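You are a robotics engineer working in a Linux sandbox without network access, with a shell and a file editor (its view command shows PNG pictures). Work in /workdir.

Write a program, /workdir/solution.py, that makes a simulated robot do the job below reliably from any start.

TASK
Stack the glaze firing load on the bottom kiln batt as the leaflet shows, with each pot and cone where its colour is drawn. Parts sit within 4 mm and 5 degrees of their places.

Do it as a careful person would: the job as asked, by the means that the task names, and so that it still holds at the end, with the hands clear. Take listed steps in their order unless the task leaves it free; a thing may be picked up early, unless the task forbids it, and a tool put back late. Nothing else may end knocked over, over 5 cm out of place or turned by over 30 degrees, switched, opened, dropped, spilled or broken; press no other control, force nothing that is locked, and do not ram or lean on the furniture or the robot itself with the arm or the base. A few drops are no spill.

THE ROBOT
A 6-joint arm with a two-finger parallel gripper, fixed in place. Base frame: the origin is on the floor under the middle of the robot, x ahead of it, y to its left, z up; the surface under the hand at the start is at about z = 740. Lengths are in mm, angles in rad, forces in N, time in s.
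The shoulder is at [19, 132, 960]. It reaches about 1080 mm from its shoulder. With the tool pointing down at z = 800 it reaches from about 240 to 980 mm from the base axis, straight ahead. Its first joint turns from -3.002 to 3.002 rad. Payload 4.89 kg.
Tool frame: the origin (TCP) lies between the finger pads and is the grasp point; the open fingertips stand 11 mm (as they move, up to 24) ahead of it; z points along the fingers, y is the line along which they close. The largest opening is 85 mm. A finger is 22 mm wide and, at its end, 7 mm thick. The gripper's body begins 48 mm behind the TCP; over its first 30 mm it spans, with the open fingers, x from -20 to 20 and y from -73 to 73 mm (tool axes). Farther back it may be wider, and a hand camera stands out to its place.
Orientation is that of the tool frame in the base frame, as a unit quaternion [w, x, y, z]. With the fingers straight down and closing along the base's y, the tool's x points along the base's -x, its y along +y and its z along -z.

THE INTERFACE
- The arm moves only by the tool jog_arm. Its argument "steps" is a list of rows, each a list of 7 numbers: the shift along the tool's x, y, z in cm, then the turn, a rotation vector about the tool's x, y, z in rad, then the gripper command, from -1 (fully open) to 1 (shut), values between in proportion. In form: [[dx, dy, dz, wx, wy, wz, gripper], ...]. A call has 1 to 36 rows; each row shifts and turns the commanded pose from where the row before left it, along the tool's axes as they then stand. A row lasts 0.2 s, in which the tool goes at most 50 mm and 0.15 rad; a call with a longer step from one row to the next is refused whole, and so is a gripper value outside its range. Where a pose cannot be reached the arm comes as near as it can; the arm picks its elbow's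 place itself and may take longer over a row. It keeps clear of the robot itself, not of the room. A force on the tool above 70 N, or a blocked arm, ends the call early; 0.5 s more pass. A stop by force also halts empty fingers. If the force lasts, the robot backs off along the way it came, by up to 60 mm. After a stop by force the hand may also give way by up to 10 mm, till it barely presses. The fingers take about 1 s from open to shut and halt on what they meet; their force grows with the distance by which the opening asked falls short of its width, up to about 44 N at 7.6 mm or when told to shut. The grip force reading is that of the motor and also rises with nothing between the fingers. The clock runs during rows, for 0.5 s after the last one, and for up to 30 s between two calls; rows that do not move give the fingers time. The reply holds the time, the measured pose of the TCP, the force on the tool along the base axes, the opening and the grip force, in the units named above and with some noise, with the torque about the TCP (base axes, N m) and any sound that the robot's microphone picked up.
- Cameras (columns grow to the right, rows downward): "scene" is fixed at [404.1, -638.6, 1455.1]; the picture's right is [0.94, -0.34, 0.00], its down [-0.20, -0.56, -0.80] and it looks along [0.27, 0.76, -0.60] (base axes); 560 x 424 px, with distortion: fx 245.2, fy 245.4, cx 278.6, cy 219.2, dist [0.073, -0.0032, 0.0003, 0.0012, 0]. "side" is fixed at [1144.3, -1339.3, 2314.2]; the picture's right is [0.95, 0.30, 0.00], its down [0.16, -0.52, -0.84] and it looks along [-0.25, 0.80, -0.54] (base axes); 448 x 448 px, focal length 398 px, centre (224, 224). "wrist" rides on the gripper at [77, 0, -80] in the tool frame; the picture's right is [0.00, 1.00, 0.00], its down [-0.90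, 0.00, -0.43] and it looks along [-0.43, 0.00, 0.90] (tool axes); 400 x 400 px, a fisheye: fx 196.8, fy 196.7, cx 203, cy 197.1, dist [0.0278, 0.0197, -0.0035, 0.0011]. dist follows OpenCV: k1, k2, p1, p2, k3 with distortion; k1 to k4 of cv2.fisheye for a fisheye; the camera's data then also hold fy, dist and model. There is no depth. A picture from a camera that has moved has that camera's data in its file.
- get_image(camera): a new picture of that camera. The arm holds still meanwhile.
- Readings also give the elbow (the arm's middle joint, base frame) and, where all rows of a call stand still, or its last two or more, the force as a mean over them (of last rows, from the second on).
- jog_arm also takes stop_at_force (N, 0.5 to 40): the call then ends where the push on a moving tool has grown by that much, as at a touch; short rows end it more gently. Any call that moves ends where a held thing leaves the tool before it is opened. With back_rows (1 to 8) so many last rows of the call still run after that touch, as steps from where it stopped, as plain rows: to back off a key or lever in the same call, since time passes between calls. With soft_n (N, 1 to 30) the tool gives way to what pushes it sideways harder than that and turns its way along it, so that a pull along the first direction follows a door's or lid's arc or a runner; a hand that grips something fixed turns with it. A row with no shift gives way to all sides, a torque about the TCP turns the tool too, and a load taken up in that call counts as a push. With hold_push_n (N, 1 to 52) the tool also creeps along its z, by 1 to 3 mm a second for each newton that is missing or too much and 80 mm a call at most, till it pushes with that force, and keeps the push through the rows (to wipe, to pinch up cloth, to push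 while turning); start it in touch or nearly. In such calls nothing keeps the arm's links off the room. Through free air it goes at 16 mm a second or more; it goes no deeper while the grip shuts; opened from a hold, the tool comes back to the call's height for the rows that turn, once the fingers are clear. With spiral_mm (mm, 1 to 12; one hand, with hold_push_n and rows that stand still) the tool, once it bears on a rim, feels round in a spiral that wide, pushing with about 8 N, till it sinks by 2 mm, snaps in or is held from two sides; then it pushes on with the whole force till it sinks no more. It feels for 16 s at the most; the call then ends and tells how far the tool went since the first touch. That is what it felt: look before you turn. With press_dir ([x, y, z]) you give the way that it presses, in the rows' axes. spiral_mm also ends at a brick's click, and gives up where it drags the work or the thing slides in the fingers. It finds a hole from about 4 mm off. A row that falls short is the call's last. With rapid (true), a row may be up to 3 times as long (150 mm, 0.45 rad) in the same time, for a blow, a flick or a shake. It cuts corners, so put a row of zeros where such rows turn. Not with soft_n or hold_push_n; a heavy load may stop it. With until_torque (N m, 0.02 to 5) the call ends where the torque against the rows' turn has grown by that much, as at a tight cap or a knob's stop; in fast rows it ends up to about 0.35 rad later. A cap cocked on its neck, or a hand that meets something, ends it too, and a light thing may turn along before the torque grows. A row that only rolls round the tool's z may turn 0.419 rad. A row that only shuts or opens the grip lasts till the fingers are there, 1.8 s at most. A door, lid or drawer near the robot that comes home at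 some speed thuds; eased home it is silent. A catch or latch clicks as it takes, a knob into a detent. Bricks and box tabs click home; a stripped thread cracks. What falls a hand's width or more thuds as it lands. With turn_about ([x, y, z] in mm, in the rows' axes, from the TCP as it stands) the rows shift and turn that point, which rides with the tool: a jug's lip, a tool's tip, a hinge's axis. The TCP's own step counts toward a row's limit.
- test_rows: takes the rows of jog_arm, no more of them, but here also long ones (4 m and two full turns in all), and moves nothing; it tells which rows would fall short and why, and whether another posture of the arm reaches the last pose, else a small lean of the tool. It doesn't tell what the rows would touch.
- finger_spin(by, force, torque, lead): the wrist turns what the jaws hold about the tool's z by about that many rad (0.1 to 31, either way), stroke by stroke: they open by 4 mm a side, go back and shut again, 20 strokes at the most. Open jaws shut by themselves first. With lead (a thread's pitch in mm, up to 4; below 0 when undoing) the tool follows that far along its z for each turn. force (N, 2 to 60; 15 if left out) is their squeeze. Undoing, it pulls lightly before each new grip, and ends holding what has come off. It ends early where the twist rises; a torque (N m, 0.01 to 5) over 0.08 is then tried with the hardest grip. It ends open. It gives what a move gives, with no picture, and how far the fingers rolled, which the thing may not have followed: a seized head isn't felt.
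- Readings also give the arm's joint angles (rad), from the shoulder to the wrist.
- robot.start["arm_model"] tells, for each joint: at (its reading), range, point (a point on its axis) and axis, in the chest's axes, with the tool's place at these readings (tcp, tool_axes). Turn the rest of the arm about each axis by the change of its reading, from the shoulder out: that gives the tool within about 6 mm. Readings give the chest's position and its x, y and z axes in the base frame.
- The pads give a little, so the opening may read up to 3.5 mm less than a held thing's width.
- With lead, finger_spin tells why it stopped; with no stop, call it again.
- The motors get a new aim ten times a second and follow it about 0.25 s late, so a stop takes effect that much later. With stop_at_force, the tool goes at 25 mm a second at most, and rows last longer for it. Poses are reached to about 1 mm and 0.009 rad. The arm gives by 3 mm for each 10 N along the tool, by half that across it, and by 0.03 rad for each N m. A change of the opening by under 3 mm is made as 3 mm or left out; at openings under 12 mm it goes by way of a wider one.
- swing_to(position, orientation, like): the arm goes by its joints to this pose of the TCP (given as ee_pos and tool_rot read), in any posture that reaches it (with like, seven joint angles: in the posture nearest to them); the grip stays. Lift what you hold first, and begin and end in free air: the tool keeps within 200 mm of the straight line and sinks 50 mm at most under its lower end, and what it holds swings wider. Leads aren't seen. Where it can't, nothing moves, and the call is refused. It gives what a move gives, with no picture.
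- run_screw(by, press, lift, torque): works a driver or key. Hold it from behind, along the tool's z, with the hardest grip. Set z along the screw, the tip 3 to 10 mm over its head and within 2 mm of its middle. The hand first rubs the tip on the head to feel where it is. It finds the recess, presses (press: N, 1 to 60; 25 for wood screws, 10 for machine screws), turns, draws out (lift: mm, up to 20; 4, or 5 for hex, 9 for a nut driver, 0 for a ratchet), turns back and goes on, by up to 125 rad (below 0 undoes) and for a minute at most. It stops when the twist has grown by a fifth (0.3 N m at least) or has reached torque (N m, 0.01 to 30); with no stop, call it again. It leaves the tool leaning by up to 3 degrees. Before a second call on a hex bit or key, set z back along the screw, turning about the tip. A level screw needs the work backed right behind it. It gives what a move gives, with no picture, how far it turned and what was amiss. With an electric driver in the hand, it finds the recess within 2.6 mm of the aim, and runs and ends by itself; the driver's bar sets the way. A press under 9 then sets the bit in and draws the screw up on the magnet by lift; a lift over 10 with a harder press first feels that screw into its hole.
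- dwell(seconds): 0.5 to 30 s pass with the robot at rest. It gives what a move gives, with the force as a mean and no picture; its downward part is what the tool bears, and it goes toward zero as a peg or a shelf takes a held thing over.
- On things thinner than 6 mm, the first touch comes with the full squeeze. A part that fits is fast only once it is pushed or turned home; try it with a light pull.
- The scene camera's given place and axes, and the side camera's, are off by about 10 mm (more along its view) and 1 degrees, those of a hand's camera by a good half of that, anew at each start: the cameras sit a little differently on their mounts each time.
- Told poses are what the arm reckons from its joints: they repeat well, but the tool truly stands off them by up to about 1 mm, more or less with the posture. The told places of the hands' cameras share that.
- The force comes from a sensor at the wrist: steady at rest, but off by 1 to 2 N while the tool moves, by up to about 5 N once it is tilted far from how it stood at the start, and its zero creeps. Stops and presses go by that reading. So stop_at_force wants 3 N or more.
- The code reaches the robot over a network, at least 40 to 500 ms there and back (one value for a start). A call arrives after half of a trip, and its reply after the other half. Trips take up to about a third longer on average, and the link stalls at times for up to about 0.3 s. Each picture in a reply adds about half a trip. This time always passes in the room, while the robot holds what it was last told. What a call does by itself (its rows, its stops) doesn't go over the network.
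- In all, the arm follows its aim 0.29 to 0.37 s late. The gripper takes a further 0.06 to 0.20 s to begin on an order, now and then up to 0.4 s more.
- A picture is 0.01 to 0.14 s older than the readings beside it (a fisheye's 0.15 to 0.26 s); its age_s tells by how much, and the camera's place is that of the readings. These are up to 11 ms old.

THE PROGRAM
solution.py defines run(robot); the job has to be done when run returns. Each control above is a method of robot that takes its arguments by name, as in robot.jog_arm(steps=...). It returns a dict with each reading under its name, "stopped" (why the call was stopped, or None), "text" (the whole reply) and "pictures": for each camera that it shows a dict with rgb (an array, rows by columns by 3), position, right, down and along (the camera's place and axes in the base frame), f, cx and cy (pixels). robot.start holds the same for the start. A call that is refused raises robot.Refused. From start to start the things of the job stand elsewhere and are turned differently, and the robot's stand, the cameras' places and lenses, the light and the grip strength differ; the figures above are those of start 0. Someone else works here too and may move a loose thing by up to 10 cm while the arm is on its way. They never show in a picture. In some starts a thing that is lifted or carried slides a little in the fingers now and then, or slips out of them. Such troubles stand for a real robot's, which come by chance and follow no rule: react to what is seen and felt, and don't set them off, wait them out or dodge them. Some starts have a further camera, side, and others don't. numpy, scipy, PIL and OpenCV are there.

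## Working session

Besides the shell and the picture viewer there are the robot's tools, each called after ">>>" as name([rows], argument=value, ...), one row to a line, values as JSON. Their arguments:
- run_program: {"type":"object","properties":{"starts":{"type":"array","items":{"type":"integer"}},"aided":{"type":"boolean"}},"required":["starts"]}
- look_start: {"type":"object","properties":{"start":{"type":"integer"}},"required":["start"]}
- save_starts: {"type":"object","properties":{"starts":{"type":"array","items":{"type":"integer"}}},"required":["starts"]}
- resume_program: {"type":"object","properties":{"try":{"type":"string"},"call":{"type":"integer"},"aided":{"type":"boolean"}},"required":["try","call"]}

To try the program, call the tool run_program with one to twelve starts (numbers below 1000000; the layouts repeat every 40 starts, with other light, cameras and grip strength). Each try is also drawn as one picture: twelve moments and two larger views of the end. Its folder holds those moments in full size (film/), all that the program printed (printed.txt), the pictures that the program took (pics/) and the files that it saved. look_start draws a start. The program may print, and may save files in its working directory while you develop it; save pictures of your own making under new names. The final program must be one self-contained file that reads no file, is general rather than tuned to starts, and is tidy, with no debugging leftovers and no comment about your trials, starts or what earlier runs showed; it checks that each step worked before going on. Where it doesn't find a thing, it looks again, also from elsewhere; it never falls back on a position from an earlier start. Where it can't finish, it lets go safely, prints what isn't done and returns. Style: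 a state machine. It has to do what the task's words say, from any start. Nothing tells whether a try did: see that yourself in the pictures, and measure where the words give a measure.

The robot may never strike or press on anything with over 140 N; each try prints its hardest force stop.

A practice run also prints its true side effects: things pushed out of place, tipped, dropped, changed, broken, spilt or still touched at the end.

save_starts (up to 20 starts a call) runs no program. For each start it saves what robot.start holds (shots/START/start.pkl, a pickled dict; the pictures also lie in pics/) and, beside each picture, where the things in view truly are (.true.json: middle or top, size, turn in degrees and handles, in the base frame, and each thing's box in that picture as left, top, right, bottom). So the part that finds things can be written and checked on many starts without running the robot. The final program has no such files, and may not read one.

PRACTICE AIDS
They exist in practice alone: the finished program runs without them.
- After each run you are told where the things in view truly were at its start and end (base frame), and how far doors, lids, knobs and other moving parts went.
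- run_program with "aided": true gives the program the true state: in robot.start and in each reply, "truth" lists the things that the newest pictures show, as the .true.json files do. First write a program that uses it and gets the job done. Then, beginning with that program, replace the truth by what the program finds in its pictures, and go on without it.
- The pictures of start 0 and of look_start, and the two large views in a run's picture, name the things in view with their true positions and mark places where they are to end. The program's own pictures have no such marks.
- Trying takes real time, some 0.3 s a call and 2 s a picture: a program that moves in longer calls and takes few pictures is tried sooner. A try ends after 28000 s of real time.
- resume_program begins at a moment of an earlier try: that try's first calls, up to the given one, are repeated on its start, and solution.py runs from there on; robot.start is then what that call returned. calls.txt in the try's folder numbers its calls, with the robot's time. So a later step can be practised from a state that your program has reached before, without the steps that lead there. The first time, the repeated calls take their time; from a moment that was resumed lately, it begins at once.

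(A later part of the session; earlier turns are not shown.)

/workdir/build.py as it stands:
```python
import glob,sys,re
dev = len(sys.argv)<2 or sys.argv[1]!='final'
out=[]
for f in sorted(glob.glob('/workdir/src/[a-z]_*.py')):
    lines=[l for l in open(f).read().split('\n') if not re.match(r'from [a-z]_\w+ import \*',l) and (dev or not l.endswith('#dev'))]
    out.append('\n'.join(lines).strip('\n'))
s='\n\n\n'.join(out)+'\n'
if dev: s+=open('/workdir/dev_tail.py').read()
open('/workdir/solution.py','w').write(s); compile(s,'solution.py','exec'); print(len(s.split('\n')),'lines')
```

```bash
cd /workdir && cat src/k_job.py
```

```text
from j_bench import *
# ---------------------------------------------------------------- the job

OVERVIEW_HEIGHT, OVERVIEW_REACH = 1130.0, 640.0
OVERVIEW_TURNS = np.radians([(-15, 90), (20, 90), (55, 90), (40, -90), (5, -90), (-25, -90)])
SURVEY_AIMS = [(-440, -150), (-420, -290), (-280, -290), (-290, -150), (-140, -290),
               (140, -290), (280, -290), (290, -150), (420, -290), (440, -150)]
HOVER, SIGHTING, SQUEEZE, TOUCH, PUSH = 70.0, 32.0, 7.0, 4.0, 10.0
PROBES = np.vstack([np.zeros((2, 3)), ring(1.1, 0, count=6), ring(2.1, 0, count=10)])
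MOST_TROUBLES, MOST_SURVEYS, MOST_INSPECTIONS = 30, 7, 4


class State(Enum):
    OVERVIEW, CALIBRATE, READ, SURVEY, CHOOSE, LOCATE, DRAG, PICK, NUDGE, CARRY, PLACE, RELEASE, CHECK = range(13)
    INSPECT, SEEK, RECOVER, PUT_BACK, FINISH, END = range(13, 19)


class Move:
    """A part's way to its place or, without one, to a spot where it is put aside."""

    def __init__(self, part, place, grip, tool, goal):
        self.part, self.place, self.grip, self.tool, self.goal = part, place, grip, tool, goal
        self.hold, self.former_holds, self.slides = grip.hold, [], 0
        self.short = bool(place) and stands_near(part, goal)

    @property
    def sinks(self):
        return self.place.sinks if self.place else 0.0


class Job:
    """The state machine. Each state is a method that returns the next state."""

    def __init__(self, robot):
        self.arm, self.bench, self.move = Arm(robot), None, None
        self.views, self.shunned = [], []
        self.troubles, self.surveys, self.stuck = 0, 0, 0
        self.step, self.inspections = None, []
        self.amiss, self.just_searched = None, False

    def run(self):
        state = State.OVERVIEW
        while state is not State.END:
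            note("==", state.name)  #dev
            try:
                state = getattr(self, state.name.lower())()
            except Trouble as trouble:
                print(f"{state.name.lower()}: {trouble}")
                self.troubles += 1
                if state is State.FINISH:
                    state = State.END
                else:
                    state = State.RECOVER if self.troubles < MOST_TROUBLES + 4 else State.FINISH

    # ---- helpers

    @property
    def held(self):
        return self.move.part if self.move and self.move.part.held else None

    @property
    def grip_holds(self):
        return self.arm.width > self.arm.opening + 2.0

    def check_grip(self):
        if not self.grip_holds:
            raise Trouble(f"the {self.move.part.kind.name} has left the fingers")

    def travel(self, goal, opening=None):
        """Go to a pose by a clear way; the fingers may change their opening meanwhile."""
        arm, held = self.arm, self.held
        route = find_route(arm.tool, goal, Room(self.bench.obstacles(held)), max(arm.width, opening or 0),
                           held and (held.shape, self.move.hold))
        if route is None:
            raise Trouble("there is no clear way")
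        arm.opening = opening or arm.opening
        arm.follow(route)

    def look_at(self, point, distance, seen_from=(), facing=None):
        """A view of a point, or None if there is no place to look from."""
        pose = find_vantage(self.arm, point, distance, self.bench.obstacles(), seen_from, facing)
        if pose is None:
            return None
        self.travel(pose, 85)
        return self.arm.look()

    def look_round(self, point, distance, count):
        views = []
        for _ in range(count):
            views += filter(None, [self.look_at(point, distance, [view.place.p for view in views])])
        if not views:
            raise Trouble("there is no place to look from")
        return views

    def sight_base(self, view):
        """Bring the goal up to date with where its base stands."""
        move, bench = self.move, self.bench
        if move.place:
            if not bench.track(bench.only(move.place.base), [view]):
                self.amiss = move.goal.p
                raise Trouble(f"the {move.place.base.name} isn't where it was")
            move.goal = bench.goal(move.place)

    def sight_load(self):
        """Look where the held part sits in the fingers. Returns whether it has kept its place there."""
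        move, view = self.move, self.arm.look()
        self.check_grip()
        part, expected = move.part, view.tool @ move.hold
        seen = find_in_hand(part, view, [*move.former_holds, move.hold], self.bench.things(part))
        note("in hand", seen.give is FIRM, view.tool.to_local(seen.centre) - move.hold.to_world(part.shape.middle), (view.tool.R.T @ rotvec(seen.pose.R @ expected.R.T))[1] * 57.3, seen.support, seen.seen, self.arm.width)  #dev
        if seen.give is SLID:
            move.former_holds.append(move.hold)
        part.pose, move.hold = seen.pose, view.tool.inv() @ seen.pose
        self.sight_base(view)
        snap(view, [part] + ([self.bench.only(move.place.base)] if move.place else []), self.bench.things())  #dev
        shift, swing = apart(expected, seen.pose)
        return shift < 5 and swing < 0.08

    def setting(self):
        """The tool pose that sets the held part at its goal."""
        move = self.move
        return stood_at(move.part.kind, self.arm.tool @ move.hold, move.goal) @ move.hold.inv()

    def offset(self):
        """From the goal to where the held part is."""
        return (self.arm.tool @ self.move.hold).p - self.move.goal.p

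    # ---- getting to know the bench

    def overview(self):
        arm = self.arm
        arm.line(arm.tool.shifted(max(0.0, OVERVIEW_HEIGHT - arm.tool.p[2]) * UP), 1.0, 0)
        for azimuth, turn in OVERVIEW_TURNS + 0.15 * self.troubles:
            spot = (ARM_FOOT + OVERVIEW_REACH * heading(azimuth))[:2]
            arm.follow(swing(arm.tool, Pose(tool_rotation(azimuth + turn), [*spot, OVERVIEW_HEIGHT])))
            self.views.append(arm.look())
        plates = find_plates(self.views, arm.camera)
        if plates is None:
            raise Trouble("the batt and the shelf weren't found")
        arm.camera.calibrated = True
        for view in self.views:
            view.forget()
        leaflet = find_leaflet(self.views, plates)
        if leaflet is None:
            raise Trouble("the leaflet wasn't found")
        self.bench = Bench(plates, leaflet)
        note("plates", plates[0].pose, plates[1].pose, leaflet.pose, plates[0].support, plates[1].support, leaflet.support)  #dev
        return State.CALIBRATE

    def calibrate(self):
        plates, camera = self.bench.plates(), self.arm.camera
        self.views += self.look_round(plates[0].centre, 200, 4)
        fit(plates, self.views, (4, 3, 2), others=[self.bench.leaflet], camera=camera)
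        for plate in plates:
            reseat(plate, nearest_views(self.views, plate.centre, 5))
        fit(plates, self.views, (3, 2, 1.5, 1.5), others=[self.bench.leaflet], camera=camera)
        fit([self.bench.leaflet], self.views)
        camera.cast = colour_cast(plates, self.views)
        for view in self.views:
            view.forget()
        note("plates", plates[0].pose, plates[1].pose, self.bench.leaflet.pose, plates[0].support, plates[1].support, self.arm.camera.error * [1, 1, 1, 57, 57, 57], camera.cast)  #dev
        return State.READ

    def read_spots(self, spots, half_width, seen_from):
        """The colours at spots of the leaflet, in a close view of their own."""
        leaflet = self.bench.leaflet
        for _ in range(2):
            view = self.look_at(leaflet.pose.to_world((*np.mean(spots, 0), 0)), 200, seen_from, leaflet.pose.R[:, 2])
            if view:
                seen_from.append(view.place.p)
                page = Body(LEAFLET, leaflet.pose, NEARLY)
                fit([page], [view])
                snap(view, [page], [])  #dev
                colours = drawn_colours(view, page, spots, half_width)
                if colours is not None and page.support > 0.3:
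                    return colours
        raise Trouble("the leaflet can't be seen well")

    def read(self):
        lower_eyes, upper_eyes = [], []
        for _ in range(3):
            lower = self.read_spots(DRAWN_LOWER_POTS, 3.0, lower_eyes)
            upper = self.read_spots(DRAWN_UPPER_POTS + DRAWN_CONES, 0.7, upper_eyes)
            pots, cones = name_pots(np.vstack([lower, upper[:2]]), self.arm.camera.cast), name_cones(upper[2:])
            note("read", pots, cones, upper[2:])  #dev
            if pots and cones:
                self.bench.places = places_for(pots, cones)
                return State.SURVEY
        raise Trouble("the leaflet's colours aren't plain")

    def survey(self):
        """Look over the whole bench; each time from a little elsewhere."""
        bench, views, first = self.bench, [], not self.bench.fixtures
        aside = (0, 130, -40, 60)[self.surveys % 4]
        self.surveys += 1
        for x, y in SURVEY_AIMS:
            point = bench.area.to_world((x + np.sign(x) * max(aside, 0), y + aside, BOARD_Z))
            views += filter(None, [self.look_at(point, 270, [view.place.p for view in views[-2:]])])
        frame, size = bench.area @ flat_pose(0, -180, 0), (1200, 720)
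        if first:
            views, self.views = views + self.views, []
            fit(bench.plates(), views, others=[bench.leaflet], camera=self.arm.camera)
            note("camera", self.arm.camera.error * [1, 1, 1, 57, 57, 57], *[p.pose for p in bench.plates()])  #dev
            bench.boards = find_boards(views, frame, size, bench.things())
            bench.fixtures = [Body(BATTENS, bench.only(SHELVES).pose)]
            note("boards", *[(b.pose, b.support) for b in bench.boards])  #dev
        else:
            frame, size = bench.area @ flat_pose(0, -50, 0), (1400, 1000)
        bench.scan(views, frame, size)
        if first:
            bench.add_rack()
        return State.CHOOSE

    def seek(self):
        """Look closely round the spot where something is amiss; over the whole bench if that doesn't clear it up."""
        bench = self.bench
        point = np.array([*self.amiss[:2], max(bench.floors(self.amiss, 0)) + 15])
        self.troubles += 1
        views = self.look_round(point, 250, 3)
        if any(plate.kind is BATTS and plate.beside(point) < 70 for plate in bench.plates()):
            bench.review(views)
        bench.scan(views, flat_pose(*point[:2], 0), (380, 380))
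        self.amiss, self.just_searched = None, True
        return State.SURVEY if bench.lacking() and self.surveys < 4 else State.CHOOSE

    # ---- moving one part

    def choose(self):
        bench, self.move = self.bench, None
        places = bench.open_places()
        pairs = [(place, part) for place in places for part in bench.loose() if place.takes(part)]
        for place, part in pairs:
            if part.give is STANDING and sits_at(part, bench.goal(place), min(place.tolerance, CLOSE_SHIFT)):
                bench.fill(place, part)
                return State.CHOOSE
        batt_known = any(plate.kind is BATTS for plate in bench.plates())
        missing = (places and not pairs) or not batt_known
        if self.troubles > MOST_TROUBLES or self.stuck > 3 or (missing and self.surveys >= MOST_SURVEYS):
            self.step = GIVEN_UP
            return State.INSPECT if batt_known and GIVEN_UP not in self.inspections else State.FINISH
        if missing:
            return State.SURVEY
        before, self.step = self.step, places[0].step if places else DONE
        if self.step in (SHELF_STEP, DONE) and self.step != before and self.inspections.count(self.step) < MOST_INSPECTIONS:
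            return State.INSPECT
        if not places:
            return State.FINISH
        pairs.sort(key=lambda pair: self.urgency(*pair))
        blockers = [bench.blockers(part, bench.goal(place)) for place, part in pairs]
        self.move = (self.early_move(places)
                     or self.direct_move([pair for pair, others in zip(pairs, blockers) if not others])
                     or (self.move_aside(blockers[0][0]) if blockers[0] else self.move_aside(*pairs[0][::-1])))
        self.stuck = 0 if self.move else self.stuck + 1
        if not self.move:
            self.amiss = pairs[0][1].centre
            raise Trouble(f"there is no grip for {pairs[0][0]}")
        return State.LOCATE

    def urgency(self, place, part):
        """Parts that lie on the batt come first, then upright ones, and of those the nearest."""
        on_batt = self.bench.only(BATTS).beside(part.centre) < 0
        return not on_batt, part.pose.tilt > 0.7, np.linalg.norm(part.pose.p - self.bench.goal(place).p)

    def early_move(self, places):
        """Pots on the shelf may bar the arm's way to a far holder: a move that fetches it nearer first, or None."""
        bench = self.bench
        pots = [Body(POT, bench.goal(place)) for place in places if place.kind is POTS and place.base is SHELVES]
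        place = next(place for place in bench.places if place.kind is HOLDERS)
        holder = next((part for part in bench.loose() if place.takes(part)), None)
        if holder is None or len(pots) < len(SHELF_POT_SPOTS):
            return None
        cost = plan_move(holder, [(0.0, bench.goal(place))], grips_for(HOLDERS), bench.obstacles(holder) + pots)[0]
        note("look ahead", cost)  #dev
        return self.move_aside(holder, place) if cost > 4 else None

    def direct_move(self, pairs):
        """An easy move of one of the parts to its place, else the least hard one, else None."""
        bench, best = self.bench, (np.inf, None)
        for place, part in pairs:
            cost, *plan = plan_move(part, [(0.0, bench.goal(place))], grips_for(part.kind), bench.obstacles(part),
                                    self.shunned)
            note("plan", place, part.pose, cost, plan[0] and (*plan[0].sort[0][1:], *plan[0].sort[1:], joints_for(plan[1])))  #dev
            best = min(best, (cost, (part, place, *plan)), key=cost_of)
            if cost < 5:
                break
        return best[1] and Move(*best[1])

    def move_aside(self, part, place=None):
        """A move that gets a part out of the way, or to a spot from which it can go to its place. Else None."""
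        others, grips = self.bench.obstacles(part), grips_for(part.kind)
        goals = [(plan_move(part.copy(pose), [(0.0, self.bench.goal(place))], grips, others)[0] if place else 0.0, pose)
                 for pose in self.bench.resting_poses(part)]
        goals = [(min(cost, 20.0), pose) for cost, pose in goals]
        cost, *plan = plan_move(part, goals, grips + rough_grips_for(part.kind), others, self.shunned)
        note("plan aside", part.kind.name, cost, plan[0] and (*plan[0].sort[0][1:], *plan[0].sort[1:], plan[0].rough, plan[0].opening, joints_for(plan[1]), plan[2]))  #dev
        if part.kind is HOLDERS and part.pose.tilt < 0.25 and (cost == np.inf or plan[0].skew > 0.3):
            drag = plan_drag(part, others)
            cost, *plan = drag if drag[0] < np.inf else (cost, *plan)
            note("plan drag", drag[0], drag[1] and (drag[1].spot, drag[2], joints_for(drag[2]), drag[3]))  #dev
        return Move(part, None, *plan) if cost < np.inf else None

    def locate(self):
        """From above the part, see that it and its neighbours are still there, and aim exactly."""
        move, bench = self.move, self.bench
        part, hover = move.part, move.tool.shifted(HOVER * UP)
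        self.amiss = part.centre
        self.travel(hover, 85 if Room(bench.obstacles()).tightness(hover, 85) < 2 else move.grip.opening)
        view = self.arm.look()
        seen = settle(part.copy(give=standing_give(part)), [view], bench.things(part))
        there = seen.support > 0.2 and seen.match > 0.2
        found = there and seen.support > 0.35 and np.linalg.norm(seen.centre - part.centre) < 5
        shares = [colour_inside(other, [view], bench.things(other)) for other in bench.loose()
                  if np.linalg.norm(other.centre - part.centre) < 170]
        moved = any(len(share) > 25 and np.mean(share) < 0.15 for share in shares)
        note("locate", seen.centre - part.centre, seen.support, seen.match, seen.seen, [np.mean(s) for s in shares if len(s) > 25])  #dev
        snap(view, [seen], bench.things(part))  #dev
        if not there:
            bench.empty_spots += [part.centre] * self.just_searched
        if (moved or not found) and not (self.just_searched and there):
            return State.SEEK
        if right_way_round(seen, [view], bench.things(part)) is not seen.pose:
            part.pose, self.amiss = right_way_round(seen, [view], bench.things(part)), None
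            raise Trouble("the prop lies the other way round")
        if found:
            pose = stood_at(part.kind, part.pose, seen.pose)
            move.tool, part.pose = pose @ part.pose.inv() @ move.tool, pose
        if move.short:
            self.sight_base(view)
        self.just_searched = False
        return State.DRAG if isinstance(move.grip, Hook) else State.PICK

    def drag(self):
        """Hook the shut fingertips into a hole of a holder that is too far for a grip, and draw it nearer."""
        move, arm = self.move, self.arm
        arm.set_opening(move.grip.opening)
        arm.line(move.tool.shifted((HOVER - 10) * UP), still=1)
        arm.feel([move.tool.shifted((HOVER - 20) * UP), move.tool.shifted(-2 * UP)], TOUCH, 10)
        note("hooked", move.tool.inv() @ arm.tool, arm.tool.p - move.tool.p, arm.force)  #dev
        if arm.leant or arm.tool.p[2] > move.tool.p[2] + 6:
            raise Trouble("the fingertips didn't get down to the holder freely")
        draw = move.goal.to_world(move.grip.spot) - move.part.pose.to_world(move.grip.spot)
        arm.feel([arm.tool.shifted(draw)], PUSH)
        note("dragged", bool(arm.stopped), arm.tool.p - move.tool.p, arm.force)  #dev
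        move.part.pose, self.amiss = move.goal, move.goal.p
        arm.line(arm.tool.shifted(HOVER * UP), still=0)
        return State.SEEK

    def pick(self):
        move, arm = self.move, self.arm
        part, grip, arm.opening = move.part, move.grip, move.grip.opening
        self.shunned.append(grip)
        arm.line(move.tool.shifted((HOVER - 10) * UP), still=1)
        arm.feel([move.tool.shifted((HOVER - 20) * UP), move.tool], 6.0)
        if arm.leant or arm.tool.p[2] > move.tool.p[2] + 3:
            raise Trouble(f"the hand didn't get down to the {part.kind.name} freely")
        arm.set_opening(grip.width - SQUEEZE)
        note("gripped", move.tool.inv() @ arm.tool, arm.force, arm.width, arm.grip_force)  #dev
        if part.kind is CONES and not grip.rough:
            self.square_up()
        if not self.grip_holds:
            self.bench.empty_spots.append(part.centre)
        if not self.grip_holds or arm.width > (grip.opening - 4 if grip.rough else grip.width + 2.5):
            raise Trouble(f"the fingers shut to {arm.width:.0f} mm on the {part.kind.name}")
        move.hold = grip.hold.shifted(arm.tool.to_local(move.tool.p) * [1, 0, 1])
        if move.short:
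            self.shunned.pop()
            return State.NUDGE
        if arm.feel([arm.tool.shifted(20 * UP)], 20.0) and self.grip_holds:
            arm.feel([move.tool], TOUCH)
            raise Trouble(f"the {part.kind.name} is caught")
        part.held, self.amiss = True, None
        self.shunned.pop()
        self.check_grip()
        arm.line(arm.tool.shifted((HOVER - 20) * UP), still=0)
        return State.CARRY

    def square_up(self):
        """A cone that is caught by two edges reads too wide; turn the fingers till a pad lies flat on it."""
        move, arm, way = self.move, self.arm, 1
        for _ in range(4):
            width, pose = arm.width, move.part.pose
            twist = np.pi / 6 - np.arccos(min(width / CONE_SIDE, 1))
            if twist < 0.045 or width > CONE_SIDE + 1:
                return
            move.part.pose = pose @ flat_pose(0, 0, 0, way * twist)
            move.tool = move.part.pose @ pose.inv() @ move.tool
            arm.set_opening(move.grip.width + 7)
            arm.feel([move.tool], 6.0)
            arm.set_opening(move.grip.width - SQUEEZE)
            note("squared", way * twist * 57.3, arm.width)  #dev
            way = way if arm.width < width else -way

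    def nudge(self):
        """Slide a part that stands close to its place into it, with what it bears."""
        for _ in range(3):
            tool = self.setting().shifted(0.5 * UP)
            if np.linalg.norm(self.offset()[:2]) < 0.45 and apart(self.arm.tool, tool)[1] < 0.012:
                break
            self.arm.feel([tool], TOUCH, 20)
        note("nudged", self.offset())  #dev
        return State.RELEASE

    def carry(self):
        move = self.move
        _, tool = best_setting(move.part.kind, move.goal, move.grip, Room(self.bench.obstacles(move.part), 2.0),
                               move.hold, self.arm.joints[5])
        if tool is None:
            raise Trouble(f"the {move.part.kind.name} can't be set down in this grip")
        self.check_grip()
        self.travel(tool.shifted((move.sinks + (60 if move.grip.skew else SIGHTING)) * UP))
        self.check_grip()
        return State.PLACE

    def place(self):
        move, arm = self.move, self.arm
        if not (move.grip.skew or self.sight_load()) and move.slides < 3:
            move.slides += 1
            return State.CARRY
        if move.sinks > 7:
            self.insert()
            return State.RELEASE
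        tool = self.setting()
        arm.feel([tool.shifted(rise * UP) for rise in (move.sinks + 18, move.sinks + 6, -6)], TOUCH, 10)
        note("touch", bool(arm.stopped), self.offset(), arm.force)  #dev
        self.check_grip()
        if self.offset()[2] > 2.5 and move.slides < 2:
            move.slides += 1
            arm.line(arm.tool.shifted(12 * UP))
            return State.PLACE
        if self.offset()[2] > 10 and not move.grip.skew:
            raise Trouble(f"the {move.part.kind.name} met something on its way down")
        return State.RELEASE

    def release(self):
        move, arm = self.move, self.arm
        pose = arm.tool @ move.hold
        arm.set_opening(move.grip.opening if move.grip.rough else move.grip.width + LET_GO)
        self.bench.shift(move.part, pose.shifted((move.goal.p[2] - pose.p[2]) * UP))
        move.part.held, self.amiss = False, move.part.centre
        arm.line(arm.tool.shifted(HOVER * UP))
        return State.CHECK

    def insert(self):
        """Lower the part into or over its seat; where it meets the rim, look again and probe round the spot."""
        move, arm = self.move, self.arm
        for index, probe in enumerate(PROBES):
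            if index < 2 or index % 6 == 2:
                arm.line(self.setting().shifted((move.sinks + (SIGHTING if index in (1, 8) else 6)) * UP))
                self.sight_load()
                if apart(arm.tool, self.setting())[1] > 0.012:
                    arm.line(self.setting().shifted((move.sinks + 6) * UP), still=1)
            for _ in range(3):
                shift = probe + (move.sinks + 3) * UP - self.offset()
                if np.linalg.norm(shift[:2]) < 0.45:
                    break
                arm.jog([arm.tool.shifted(max(shift[2], 0) * UP), arm.tool.shifted(shift)], 1)
            arm.feel([arm.tool.shifted(-(self.offset()[2] + 5) * UP)], TOUCH if move.part.kind is CONES else PUSH, 30)
            note("probe", index, bool(arm.stopped), self.offset(), arm.force)  #dev
            self.check_grip()
            height = self.offset()[2]
            if height < 0.42 * move.sinks:
                return
            if height > move.sinks + 3.5 and index > 1:
                break
            arm.jog([arm.tool.shifted(max(2.0, move.sinks + 3 - height) * UP)])
        raise Trouble(f"the {move.part.kind.name} doesn't go home")

    def check(self):
        """See that the part that was let go stands where it should."""
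        move, bench = self.move, self.bench
        part, view = move.part, self.arm.look()
        self.sight_base(view)
        seen = settle(part.copy(stood_at(part.kind, part.pose, move.goal), STANDING), [view], bench.things(part))
        note("check", move.goal.inv() @ seen.pose, seen.support, seen.seen)  #dev
        snap(view, [seen], bench.things(part))  #dev
        if seen.support < 0.35:
            return State.SEEK
        part.pose, part.give, self.amiss = seen.pose, STANDING if seen.pose.tilt < 0.1 else LOOSE, None
        if move.place:
            move.place.tries += 1
            if sits_at(part, move.goal, move.place.tolerance):
                bench.fill(move.place, part)
                return State.CHOOSE
        self.troubles += 1 if move.place else 0.5
        return State.CHOOSE

    def inspect(self):
        """Look the load over: before the shelf hides its lower level, and at the end, done or not."""
        self.inspections.append(self.step)
        self.amiss = self.bench.only(BATTS).centre + (95 if self.bench.shelved() else 20) * UP
        if not self.bench.review(self.look_round(self.amiss, 220, 3)):
            return State.SEEK
        self.amiss = None
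        return State.CHOOSE

    # ---- when things go wrong, and the end

    def recover(self):
        """Get the hand free and clear, then look at what is amiss."""
        arm, move, held = self.arm, self.move, self.held
        if not (self.bench and self.bench.places):
            return State.FINISH if self.troubles > 3 else State.READ if self.bench else State.OVERVIEW
        if held and self.grip_holds:
            arm.line(arm.tool.shifted(20 * UP), still=0)
            if move.place:
                self.shunned.append(move.grip)
                held.pose, self.step = arm.tool @ move.hold, None
                room = Room(self.bench.obstacles(held))
                for goal in self.bench.resting_poses(held):
                    if best_setting(held.kind, goal, move.grip, room, move.hold)[1] is not None:
                        move.place, move.goal = None, goal
                        return State.CARRY
            return State.PUT_BACK
        if held:
            self.amiss = arm.tool.p
            self.bench.forget(held)
        self.move = None
        if move:
            arm.set_opening(max(arm.opening, move.grip.opening))
            arm.line(arm.tool.shifted(np.clip(move.tool.p[2] + HOVER - arm.tool.p[2], 25, HOVER) * UP), still=0)
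        return State.CHOOSE if self.amiss is None else State.SEEK

    def put_back(self):
        """Set the held part down where it came from."""
        arm, move = self.arm, self.move
        self.travel(move.tool.shifted(40 * UP))
        arm.feel([move.tool.shifted(-3 * UP)], TOUCH, 15)
        move.part.pose = arm.tool @ move.hold
        arm.set_opening(move.grip.opening)
        move.part.held, self.amiss = False, move.part.centre
        arm.line(arm.tool.shifted(HOVER * UP), still=0)
        return State.SEEK

    def finish(self):
        """Say what isn't done, let go of what may still be held, and take the hand clear."""
        arm, places = self.arm, self.bench.places if self.bench else []
        for place in places:
            if not place.part:
                print("Not done:", place)
        if not places:
            print("Not done: nothing was stacked.")
        if self.held:
            arm.feel([Pose(arm.tool.R, [*arm.tool.p[:2], TABLE_Z])], TOUCH)
            arm.set_opening(self.move.grip.opening)
        arm.line(raised(arm.tool, OVERVIEW_HEIGHT - 80) or arm.tool, 1.0)
        if places and all(place.part for place in places):
            print("The load is stacked.")
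        return State.END


def run(robot):
    Job(robot).run()
```

```bash
cd /workdir && cat src/a_geo.py src/c_parts.py; cat dev.py t_plans.py
```

```text
import copy
from collections import namedtuple
from enum import Enum
from functools import lru_cache
from itertools import product, takewhile

import cv2
import numpy as np
from scipy import ndimage
from scipy.spatial import ConvexHull, cKDTree
from scipy.spatial.transform import Rotation

# ---------------------------------------------------------------- geometry

UP, LEVEL_PART = np.array([0.0, 0.0, 1.0]), np.array([1.0, 1.0, 0.0])
TABLE_Z = 740.0


def unit(v):
    v = np.asarray(v, float)
    return v / (np.linalg.norm(v, axis=-1, keepdims=True) + 1e-12)


def rot(vector):
    return Rotation.from_rotvec(np.asarray(vector, float)).as_matrix()


def rotvec(R):
    return Rotation.from_matrix(R).as_rotvec()


def rot_z(angle):
    c, s = np.cos(angle), np.sin(angle)
    return np.array([[c, -s, 0.0], [s, c, 0.0], [0.0, 0.0, 1.0]])


def heading(angle):
    return np.array([np.cos(angle), np.sin(angle), 0.0])


def angle_between(a, b):
    return float(np.arccos(np.clip(unit(a) @ unit(b), -1, 1)))


def cost_of(option):
    return option[0]


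def wrap(angle, period=2 * np.pi):
    return (angle + period / 2) % period - period / 2


class Pose:
    """A rigid frame: rotation R and origin p."""

    def __init__(self, R=None, p=(0, 0, 0)):
        self.R = np.eye(3) if R is None else np.asarray(R, float)
        self.p = np.asarray(p, float)

    def __matmul__(self, other):
        return Pose(self.R @ other.R, self.R @ other.p + self.p)

    def inv(self):
        return Pose(self.R.T, -self.R.T @ self.p)

    def to_world(self, points):
        return np.asarray(points, float) @ self.R.T + self.p

    def to_local(self, points):
        return (np.asarray(points, float) - self.p) @ self.R

    def shifted(self, shift):
        return Pose(self.R, self.p + shift)

    def turned(self, vector, pivot):
        """Turned by a rotation vector about a point."""
        return Pose(rot(vector), pivot) @ self.shifted(-pivot)

    def nudged(self, twist):
        """Shifted by twist[:3] and turned by twist[3:], both in its own axes."""
        return Pose(self.R @ rot(twist[3:]), self.p + self.R @ twist[:3])

    @property
    def yaw(self):
        return float(np.arctan2(self.R[1, 0], self.R[0, 0]))

    @property
    def tilt(self):
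        return angle_between(self.R[:, 2], UP)


def between(a, b, share):
    return Pose(a.R @ rot(share * rotvec(a.R.T @ b.R)), a.p + share * (b.p - a.p))


def apart(a, b):
    """The distance and the angle between two poses."""
    return float(np.linalg.norm(a.p - b.p)), float(np.arccos(np.clip((np.trace(a.R.T @ b.R) - 1) / 2, -1, 1)))


def flat_pose(x, y, z, yaw=0.0):
    return Pose(rot_z(yaw), (x, y, z))


def tool_rotation(yaw, lean=0.0, lean_yaw=None):
    """Fingers down with the camera looking towards yaw; they lean towards lean_yaw."""
    towards = heading(yaw if lean_yaw is None else lean_yaw)
    return rot(np.cross(towards, UP) * lean) @ rot_z(yaw) @ np.diag([-1.0, 1.0, -1.0])


# ---------------------------------------------------------------- the arm

ARM_FOOT, STAND_RADIUS, STAND_TOP = np.array([60.0, 0.0, 960.0]), 255.0, 815.0
UPPER_ARM, FOREARM, WRIST_LINK, WRIST_TO_TCP = 425.0, 392.0, 100.0, 242.1
UPPER_ARM_SIDE, FOREARM_SIDE, WRIST_SIDE = 138.0, 7.0, 134.0
JOINT_LOW = np.array([-2.9, -1.6, 0.22, -1.1, 0.3, -2.98])
JOINT_HIGH = np.array([2.9, 1.9, 2.7, 4.7, 2.84, 2.98])


def joints_for(tool, leeway=0.0):
    """The six joint angles for a tool pose (elbow up), or None if out of reach."""
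    z = tool.R[:, 2]
    wrist = tool.p - WRIST_TO_TCP * z - ARM_FOOT
    span = np.hypot(wrist[0], wrist[1])
    if span < WRIST_SIDE + 60:
        return None
    base = np.arctan2(wrist[1], wrist[0]) - np.arcsin(WRIST_SIDE / span)
    out, side = heading(base), heading(base + np.pi / 2)
    link = unit(np.cross(z, side))
    end = wrist - WRIST_LINK * link
    r, h = end @ out, end[2]
    cos_bend = (r * r + h * h - UPPER_ARM ** 2 - FOREARM ** 2) / (2 * UPPER_ARM * FOREARM)
    if abs(cos_bend) > 1:
        return None
    bend = np.arccos(cos_bend)
    lift = np.arctan2(r, h) - np.arctan2(FOREARM * np.sin(bend), UPPER_ARM + FOREARM * cos_bend)
    pitch = lift + bend + np.arctan2(link[2], link @ out)
    across = np.cross(link, z)
    roll = np.arctan2(np.cross(across, tool.R[:, 1]) @ z, across @ tool.R[:, 1])
    q = np.array([base, lift, bend, wrap(pitch - 1.8) + 1.8, angle_between(side, z), roll])
    return q if np.all(q > JOINT_LOW - leeway) and np.all(q < JOINT_HIGH + leeway) else None


def arm_points(q):
    """Elbow and forearm's end in the arm's plane, its normal, the wrist's centre and the tool."""
    out, side = heading(q[0]), heading(q[0] + np.pi / 2)
    elbow = ARM_FOOT + UPPER_ARM * (np.sin(q[1]) * out + np.cos(q[1]) * UP)
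    end = elbow + FOREARM * (np.sin(q[1] + q[2]) * out + np.cos(q[1] + q[2]) * UP)
    rise = q[3] - q[1] - q[2]
    link = np.cos(rise) * out + np.sin(rise) * UP
    wrist = end + WRIST_SIDE * side + WRIST_LINK * link
    z = np.cos(q[4]) * side + np.sin(q[4]) * np.cross(side, link)
    across = np.cross(link, z)
    y = np.cos(q[5]) * across + np.sin(q[5]) * np.cross(z, across)
    tool = Pose(np.column_stack([np.cross(y, z), y, z]), wrist + WRIST_TO_TCP * z)
    return elbow, end, side, wrist, tool
from b_shape import *
# ---------------------------------------------------------------- the parts
# Each part's frame lies in the middle of its underside; y points to the back of the drawings.

BOARD_Z = TABLE_Z + 9.0
BATT_THICK, SHELF_THICK, HOLDER_THICK = 12.0, 8.0, 16.0
PROP_HEIGHT, SETTER_FLOOR, HOLDER_FLOOR, CONE_SIDE = 65.5, 5.0, 4.0, 15.76
SETTER_SPOTS = [(-60.0, 32.0), (0.0, -36.0), (60.0, 32.0)]
STUD_SPOTS = [(0.0, 58.0), (-88.0, -58.0), (88.0, -58.0)]
SHELF_POT_SPOTS = [(-66.0, 36.0), (66.0, 36.0)]
FINGER_HOLES = [(-27.0, 0.0), (27.0, 0.0)]
HOLDER_SPOT = (0.0, -48.0)
CONE_SPOTS = [(-36.0, 0.0), (0.0, 0.0), (36.0, 0.0)]

BOARD = Shape([box(-124, 124, -159, 159, 0, BOARD_Z - TABLE_Z)], spacing=10.0)
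BATTENS = Shape([box(x - 5, x + 5, -70, 70, -20, 0) for x in (-70, 70)], spacing=4.0)
RACK = Shape([box(-76, 76, -14, 14, 0, 11)], spacing=4.0)
BATT = Shape([box(-110, 110, -80, 80, 0, BATT_THICK)],
             [(ring(30.75, BATT_THICK, spot, 48), PRINT, FLAT) for spot in SETTER_SPOTS], 5.0)
SHELF = Shape([box(-105, 105, -75, 75, 0, SHELF_THICK)],
              [(ring(20.75, SHELF_THICK, spot), PRINT, FLAT) for spot in SHELF_POT_SPOTS]
              + [(rectangle(-55.7, 55.7, -65.7, -30.3, SHELF_THICK), PRINT, FLAT)]
              + [(ring(15.5, SHELF_THICK, spot), CREASE, FLAT) for spot in FINGER_HOLES]
              + [(ring(6.5, SHELF_THICK, spot, 20), CREASE, FLAT) for spot in STUD_SPOTS], 4.0)
SETTER = Shape([turned((25.4, 0), (25.6, 10.8))],
               [(ring(21.4, 10.3), CREASE, NEAR_SIDE), (ring(19.55, 6.8), PRINT, INNER_WALL)])
POT = Shape([turned((15.4, 0), (21.5, 35.5)), turned((23, 34), (23, 43.3))], [(ring(20, 44.2), CREASE, FLAT)])
STEM = Shape([turned((13, 0), (13, PROP_HEIGHT))])
SPIGOT = Shape([turned((5.5, PROP_HEIGHT - 1), (5.4, 70.5), (3.8, 73), count=18)])
PROP = Shape(STEM.pieces + SPIGOT.pieces, [(ring(7, 0, count=18), CREASE, FLAT)])
HOLDER = Shape([box(-52, 52, -14, 14, 0, HOLDER_THICK)],
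               [(ring(9.7, HOLDER_THICK, spot, 24), CREASE, FLAT) for spot in CONE_SPOTS])
CONE = Shape([turned((9.1, 0), (9.1, 26), (3.8, 58), count=3, phase=-np.pi / 2)], spacing=2.0)

# For the parts that bear others in hollows: what goes in, and where it stands.
HOLLOWS = {HOLDER: (CONE, [(*spot, HOLDER_FLOOR) for spot in CONE_SPOTS]), SETTER: (POT, [(0, 0, SETTER_FLOOR)])}

# The leaflet's frame lies in the middle of its lower edge, with y up the page and z out of it.
LEAFLET_SLOPE = np.radians(60.0)
LEAFLET = Shape([box(-210, 210, 0, 302, -2, 0),
                 [(x, y, z) for x in (-208, 208) for y, z in ((3, -3), (200, -3), (72, -130))],
                 [(x, y, z) for x in (-210, 210) for y, z in ((0, -3), (2, -2), (97, -170), (99, -169))]],
                [(rectangle(x0, x1, y0, y1, 0), PRINT, FLAT) for x0, x1, y0, y1 in (
                    (-201, 201, 8.3, 270.5), (-201, 201, 95.5, 183.5), (-100.5, 100.5, 95.5, 270.5),
                    (0, 201, 8.3, 270.5))], 8.0)


class Rest:
    """A way for a part to lie.

    The headings differ in bulk and are searched for; the turns, added to them, only show in the edges.
    """

    def __init__(self, shape, turn, headings, turns):
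        self.R, self.middle = rot(turn), shape.middle
        self.lift = -(shape.corners @ self.R[2]).min()
        self.headings, self.turns = headings, turns

    def pose(self, yaw, floor=0.0):
        """The part's pose with its middle over the origin."""
        R = rot_z(yaw) @ self.R
        return Pose(R, [*(-R @ self.middle)[:2], floor + self.lift])

    def like(self, pose, floor):
        """The pose of this sort that is most like the given one."""
        axis = 0 if abs(self.R[2, 2]) > 0.9 else 2
        yaw = np.arctan2(*pose.R[1::-1, axis]) - np.arctan2(*self.R[1::-1, axis])
        return self.pose(yaw, floor).shifted(pose.to_world(self.middle) * LEVEL_PART)


class Kind:
    """A sort of part: its shape, the ways it may lie (the proper one first) and its symmetry about z."""

    def __init__(self, name, shape, period, rests):
        self.name, self.shape, self.period = name, shape, period
        self.rests = [Rest(shape, *rest) for rest in rests]


ONE_WAY, BOTH_WAYS, HALF_TURN, FULL_TURN = [0.0], [0.0, np.pi], np.arange(12) * np.pi / 12, np.arange(36) * np.pi / 18
UPRIGHT, ON_SIDE, OVERTURNED, ROUND = (0, 0, 0), (np.pi / 2, 0, 0), (np.pi, 0, 0), 0.0
BOARDS = Kind("board", BOARD, np.pi, [(UPRIGHT, FULL_TURN[:18], ONE_WAY)])
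BATTS = Kind("batt", BATT, 2 * np.pi, [(UPRIGHT, FULL_TURN[:18], BOTH_WAYS)])
SHELVES = Kind("shelf", SHELF, 2 * np.pi, [(UPRIGHT, FULL_TURN[:18], BOTH_WAYS)])
SETTERS = Kind("setter", SETTER, ROUND, [(UPRIGHT, ONE_WAY, ONE_WAY), (OVERTURNED, ONE_WAY, ONE_WAY)])
POTS = Kind("pot", POT, ROUND, [(UPRIGHT, ONE_WAY, ONE_WAY), ((1.35, 0, 0), ONE_WAY, FULL_TURN[::6]),
                                (OVERTURNED, ONE_WAY, ONE_WAY)])
PROPS = Kind("prop", PROP, ROUND, [(UPRIGHT, ONE_WAY, ONE_WAY), (ON_SIDE, HALF_TURN, BOTH_WAYS)])
HOLDERS = Kind("holder", HOLDER, np.pi, [(UPRIGHT, HALF_TURN, ONE_WAY), (ON_SIDE, HALF_TURN, BOTH_WAYS),
                                         (OVERTURNED, HALF_TURN, ONE_WAY)])
CONES = Kind("cone", CONE, 2 * np.pi / 3, [(UPRIGHT, ONE_WAY, HALF_TURN[:8:2]),
                                           ((-np.pi / 2, 0, 0), HALF_TURN, BOTH_WAYS)])
import sys,pickle,glob,os,time; sys.path.insert(0,'/workdir/src')
import importlib
for f in sorted(glob.glob('/workdir/src/[a-j]_*.py')):
    globals().update(vars(importlib.import_module(os.path.basename(f)[:-3])))
np.set_printoptions(suppress=True,linewidth=200)
def load(path):
    L=pickle.load(open(path+'/log.pkl','rb'))
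    s=L[0]['state']; cam=Camera(L[0]['pictures']['wrist'],Pose(rotation_of(s['tool_rot']),s['ee_pos']))
    V=[];T={}
    for l in L:
        v=View(l['pictures']['wrist'],cam,l['state']['width']); v.tag=l.get('tag'); v.truth=l.get('truth',[]); V.append(v)
        for t in l.get('truth',[]): T[(t['name'],tuple(t['centre']))]=t
    return cam,V,list(T.values())
def named(T,n): return [t for t in T if n in t['name']]
def tpose(t): return flat_pose(*t['centre'][:2],t['foot_top_z'][0],np.radians(t['yaw']))
def overlay(v,bodies,zoom=3,centre=None,half=None,others=()):
    im=cv2.resize(v.rgb.astype(np.uint8)[:,:,::-1],None,fx=zoom,fy=zoom,interpolation=cv2.INTER_CUBIC).copy()
    m=cv2.resize(v.clear.astype(np.float32),None,fx=zoom,fy=zoom); cs,_=cv2.findContours((m>.5).astype(np.uint8),cv2.RETR_LIST,cv2.CHAIN_APPROX_NONE); cv2.drawContours(im,cs,-1,(255,255,0),1)
    for b in bodies:
        _,px,_,k=visible_contour(b,v,[o for o in [*bodies,*others] if o is not b])
        for p,kk in zip((px+.5)*zoom-.5,k): cv2.circle(im,tuple((p*16).round().astype(int)),12,[(0,0,255),(255,0,255),(0,200,0)][kk],-1,cv2.LINE_AA,4)
    if centre is not None:
        c=((v.pixels(np.asarray(centre,float))+.5)*zoom).astype(int); h=int(half*zoom)
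        im=cv2.copyMakeBorder(im,2000,2000,2000,2000,cv2.BORDER_CONSTANT)[c[1]-h+2000:c[1]+h+2000,c[0]-h+2000:c[0]+h+2000]
    return im
def sheet(ims,n,name='v/a.png'):
    ims=list(ims)
    while len(ims)%n: ims.append(np.zeros_like(ims[0]))
    cv2.imwrite(name,np.vstack([np.hstack(ims[i:i+n]) for i in range(0,len(ims),n)]))
RUNS=sorted(glob.glob('/workdir/runs/007_*'))+sorted(glob.glob('/workdir/runs/006_*'))
def calibrated(r):
    cam,V,T=load(r)
    b=Body(BATT,tpose(named(T,'batt')[0]),LEVEL); s=Body(SHELF,tpose(named(T,'shelf')[0]),LEVEL*[1,1,100,1,1,1])
    fit([b,s],V,(10,8,6,4,3,2,1.5,1.5),camera=cam); cam.calibrated=True
    for v in V: v.forget()
    return cam,V,T,b,s

def setup(r):
    cam,V,T=load(r); O=[v for v in V if v.tag=='over']
    P=find_plates(O,cam); cam.calibrated=True
    for v in V: v.forget()
    fit(P,V,(3,2,1.5,1.5),camera=cam)
    L=find_leaflet(O,P)
    return cam,V,T,P,L
def F(x,n=1): return np.round(np.asarray(x,float),n).tolist()
KINDS={k.name:k for k in(BATTS,SHELVES,SETTERS,POTS,PROPS,HOLDERS,CONES)}
def dataset(name):
    r=glob.glob('/workdir/runs/'+name)[0]; st,L,*rest=pickle.load(open(r+'/log.pkl','rb'))
    D=pickle.load(open(r+'/set.pkl','rb')) if os.path.exists(r+'/set.pkl') else rest[1]
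    cam=Camera(st['pictures']['wrist'],Pose(rotation_of(st['tool_rot']),st['ee_pos'])); cam.told_mount=Pose(*D['mount']); cam.correct(D['error']); cam.calibrated=True
    leaflet=Body(LEAFLET,Pose(*D['leaflet']),LEVEL,'white'); V=[]
    for k in D['looks']:
        o=L[k['call']-1][2]; v=View(o['pictures']['wrist'],cam,k['width']); v.call,v.state,v.truth=k['call'],k['state'],o.get('truth',[]); v.parts=[]; v.part=None; v.leaflet=leaflet
        for n,c,p,held,placed,mine in k['parts']:
            q=Part(KINDS[n],c,Pose(*p)); q.held,q.placed=held,placed; v.parts.append(q)
            if mine: v.part=q
        v.goal=k['goal'] and Pose(*k['goal']); V.append(v)
    return cam,V
def of(v,kind): return next(p for p in v.parts if p.kind is kind)
def rest(v,p): return [q for q in v.parts if q is not p]+[v.leaflet]
import builtins
def _f(x):
    if isinstance(x, Pose): return "<%.1f %.1f %.1f y%.0f t%.0f>" % (*x.p, np.degrees(x.yaw), np.degrees(x.tilt))
    if isinstance(x, (float, np.floating)): return "%.2f" % x
    if isinstance(x, np.ndarray): return "[" + " ".join(_f(v) for v in x) + "]"
    if isinstance(x, (tuple, list)): return "(" + " ".join(_f(v) for v in x) + ")"
    return str(x)
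builtins.note=lambda *a: os.environ.get('LOUD') and print(*map(_f,a),flush=True)
def truth_of(start):
    import json; T={}
    for f in glob.glob(f'/workdir/shots/{start%40}/pics/*.true.json'):
        J=json.load(open(f))
        for t in (J if isinstance(J,list) else J['things']): T[(t['name'],tuple(t['centre']))]=t
    return list(T.values())
def from_pics(name,first=0,last=10**9,widths=85):
    import json
    V=[];cam=None
    for f in sorted(glob.glob(f'/workdir/runs/{name}/pics/*_wrist.json')):
        J=json.load(open(f)); J['rgb']=cv2.imread(f[:-4]+'png')[:,:,::-1]; n=int(os.path.basename(f)[:3])
        if cam is None: cam=Camera(J,Pose(rotation_of([0,0,1,0]),np.array(J['position'])-rotation_of([0,0,1,0])@[77,0,-80]))
        elif first<=n<=last: V.append(View(J,cam,widths))
    return cam,V
from functools import lru_cache
@lru_cache(None)
def rundata(name):
    r='/workdir/runs/'+name; st,L,_=pickle.load(open(r+'/log.pkl','rb')); return st,L,pickle.load(open(r+'/states.pkl','rb'))
def bench_at(name,call,state=None):
    st,L,S=rundata(name); c,n,D=[s for s in S if s[0]<=call and state in(None,s[1])][-1]
    B=Bench([],Body(LEAFLET,Pose(*D['leaflet']),LEVEL,'white')); B.places=places_for(['blue','yellow','teal','pink','green'],['red','white','grey']); B.mine=None
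    B.boards=[Body(BOARD,Pose(*p),LEVEL,'board') for p in D['boards']]; B.fixtures=[Body(RACK if r else BATTENS,Pose(*p)) for r,p in D['fixtures']]
    for k,col,p,held,i,mine,standing in D['parts']:
        q=Part(KINDS[k],col,Pose(*p),STANDING if standing else LOOSE); q.held=held; B.parts.append(q)
        if i is not None: B.places[i].part=q
        if mine: B.mine=q
    for pl in B.places:
        if pl.part: pl.seat=B.only(pl.base).pose.inv()@pl.part.pose
    cam=Camera(st['pictures']['wrist'],Pose(rotation_of(st['tool_rot']),st['ee_pos'])); cam.told_mount=Pose(*D['mount']); cam.correct(D['error']); cam.calibrated=True; cam.cast=D['cast']
    B.cam,B.name,B.D=cam,name,D
    return B
def views_at(B,a,b):
    L=rundata(B.name)[1]; V=[]
    for i in range(a,b+1):
        if L[i-1][0]=='get_image':
            w=next(L[j][2]['width'] for j in range(i-2,-1,-1) if L[j][0]!='get_image'); v=View(L[i-1][2]['pictures']['wrist'],B.cam,w); v.call=i; v.truth=L[i-1][2].get('truth',[]); V.append(v)
    return V
def true_at(name,call,what):
    return [(t['name'],t['centre'],t['yaw'],t['tilt']) for t in rundata(name)[1][call-1][2].get('truth',[]) if what in t['name']]
from dev import *
import k_job,re
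def latest(s):
    for r in sorted(glob.glob('runs/01[2-7]_start*'),reverse=True):
        if int(r.split('start')[1])%40==s and not r.startswith('runs/017') and os.path.exists(r+'/states.pkl') and os.path.getsize(r+'/states.pkl')>1000: return r[5:]
def job(B):
    J=k_job.Job.__new__(k_job.Job); J.bench=B; J.shunned=[]; return J
if __name__=='__main__':
  for s in map(int,sys.argv[1:]):
    name=latest(s)
    if not name: print(s,'none'); continue
    st,L,S=rundata(name); o=[]; t0=time.time(); done=set()
    for c,n,D in S:
        if n.lower()!='locate' or c in done: continue
        done.add(c); B=bench_at(name,c,n); p=B.mine; places=[pl for pl in B.open_places() if pl.takes(p)]
        if not places: o.append(p.kind.name[:3]+':aside'); continue
        cost=min(plan_move(p,[(0.0,B.goal(pl))],grips_for(p.kind),B.obstacles(p))[0] for pl in places[:1])
        if cost>3: o.append('%s%d:%.1f'%(p.kind.name[:3],places[0].step,cost))
    print(s,name,*o,round(time.time()-t0),'s',flush=True); rundata.cache_clear()
```

```bash
cd /workdir && export OMP_NUM_THREADS=1 OPENBLAS_NUM_THREADS=1 && python build.py && sed -i "s/'locate'/'LOCATE'/" t.py && timeout 500 python t.py
```

```text
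2412 lines
156 [826.1, 211.7, 879.3] [482.7, -151.9, 867.6] 85 [72.0, 40.0, 40.0, 40.0] [40.9, 40.0, 12.6, 40.0]
    0 swing 4 ([528.0, -147.0, 876.0], [50.0, 40.0, 3.2, 40.0], 55)
    100 swing 1 ([483.0, -152.0, 968.0], [68.9, 40.0, 9.6, 40.0], 70)
    100 down 5 ([483.0, -152.0, 934.0], [52.4, 40.0, 3.2, 40.0], 70)
    160 down 5 ([483.0, -152.0, 921.0], [48.4, 40.0, 3.2, 40.0], 70)
    240 down 5 ([483.0, -152.0, 923.0], [49.0, 40.0, 3.2, 40.0], 70)
    330 down 5 ([483.0, -152.0, 926.0], [49.7, 40.0, 3.2, 40.0], 70)
164 [508.2, -221.3, 875.2] [482.6, -151.9, 867.6] 85.1 [72.0, 40.0, 40.0, 40.0] [42.4, 40.0, 15.3, 40.0]
    0 swing 4 ([492.0, -173.0, 868.0], [4.9, 40.0, 40.0, 40.0], 71)
    100 swing 3 ([483.0, -153.0, 968.0], [71.8, 40.0, 10.9, 40.0], 70)
    100 down 5 ([483.0, -152.0, 934.0], [53.9, 40.0, 5.1, 40.0], 70)
    160 down 6 ([483.0, -152.0, 939.0], [55.5, 40.0, 5.1, 40.0], 70)
    240 down 6 ([483.0, -152.0, 941.0], [56.7, 40.0, 5.1, 40.0], 70)
    330 down 5 ([483.0, -152.0, 926.0], [51.2, 40.0, 5.1, 40.0], 70)
```

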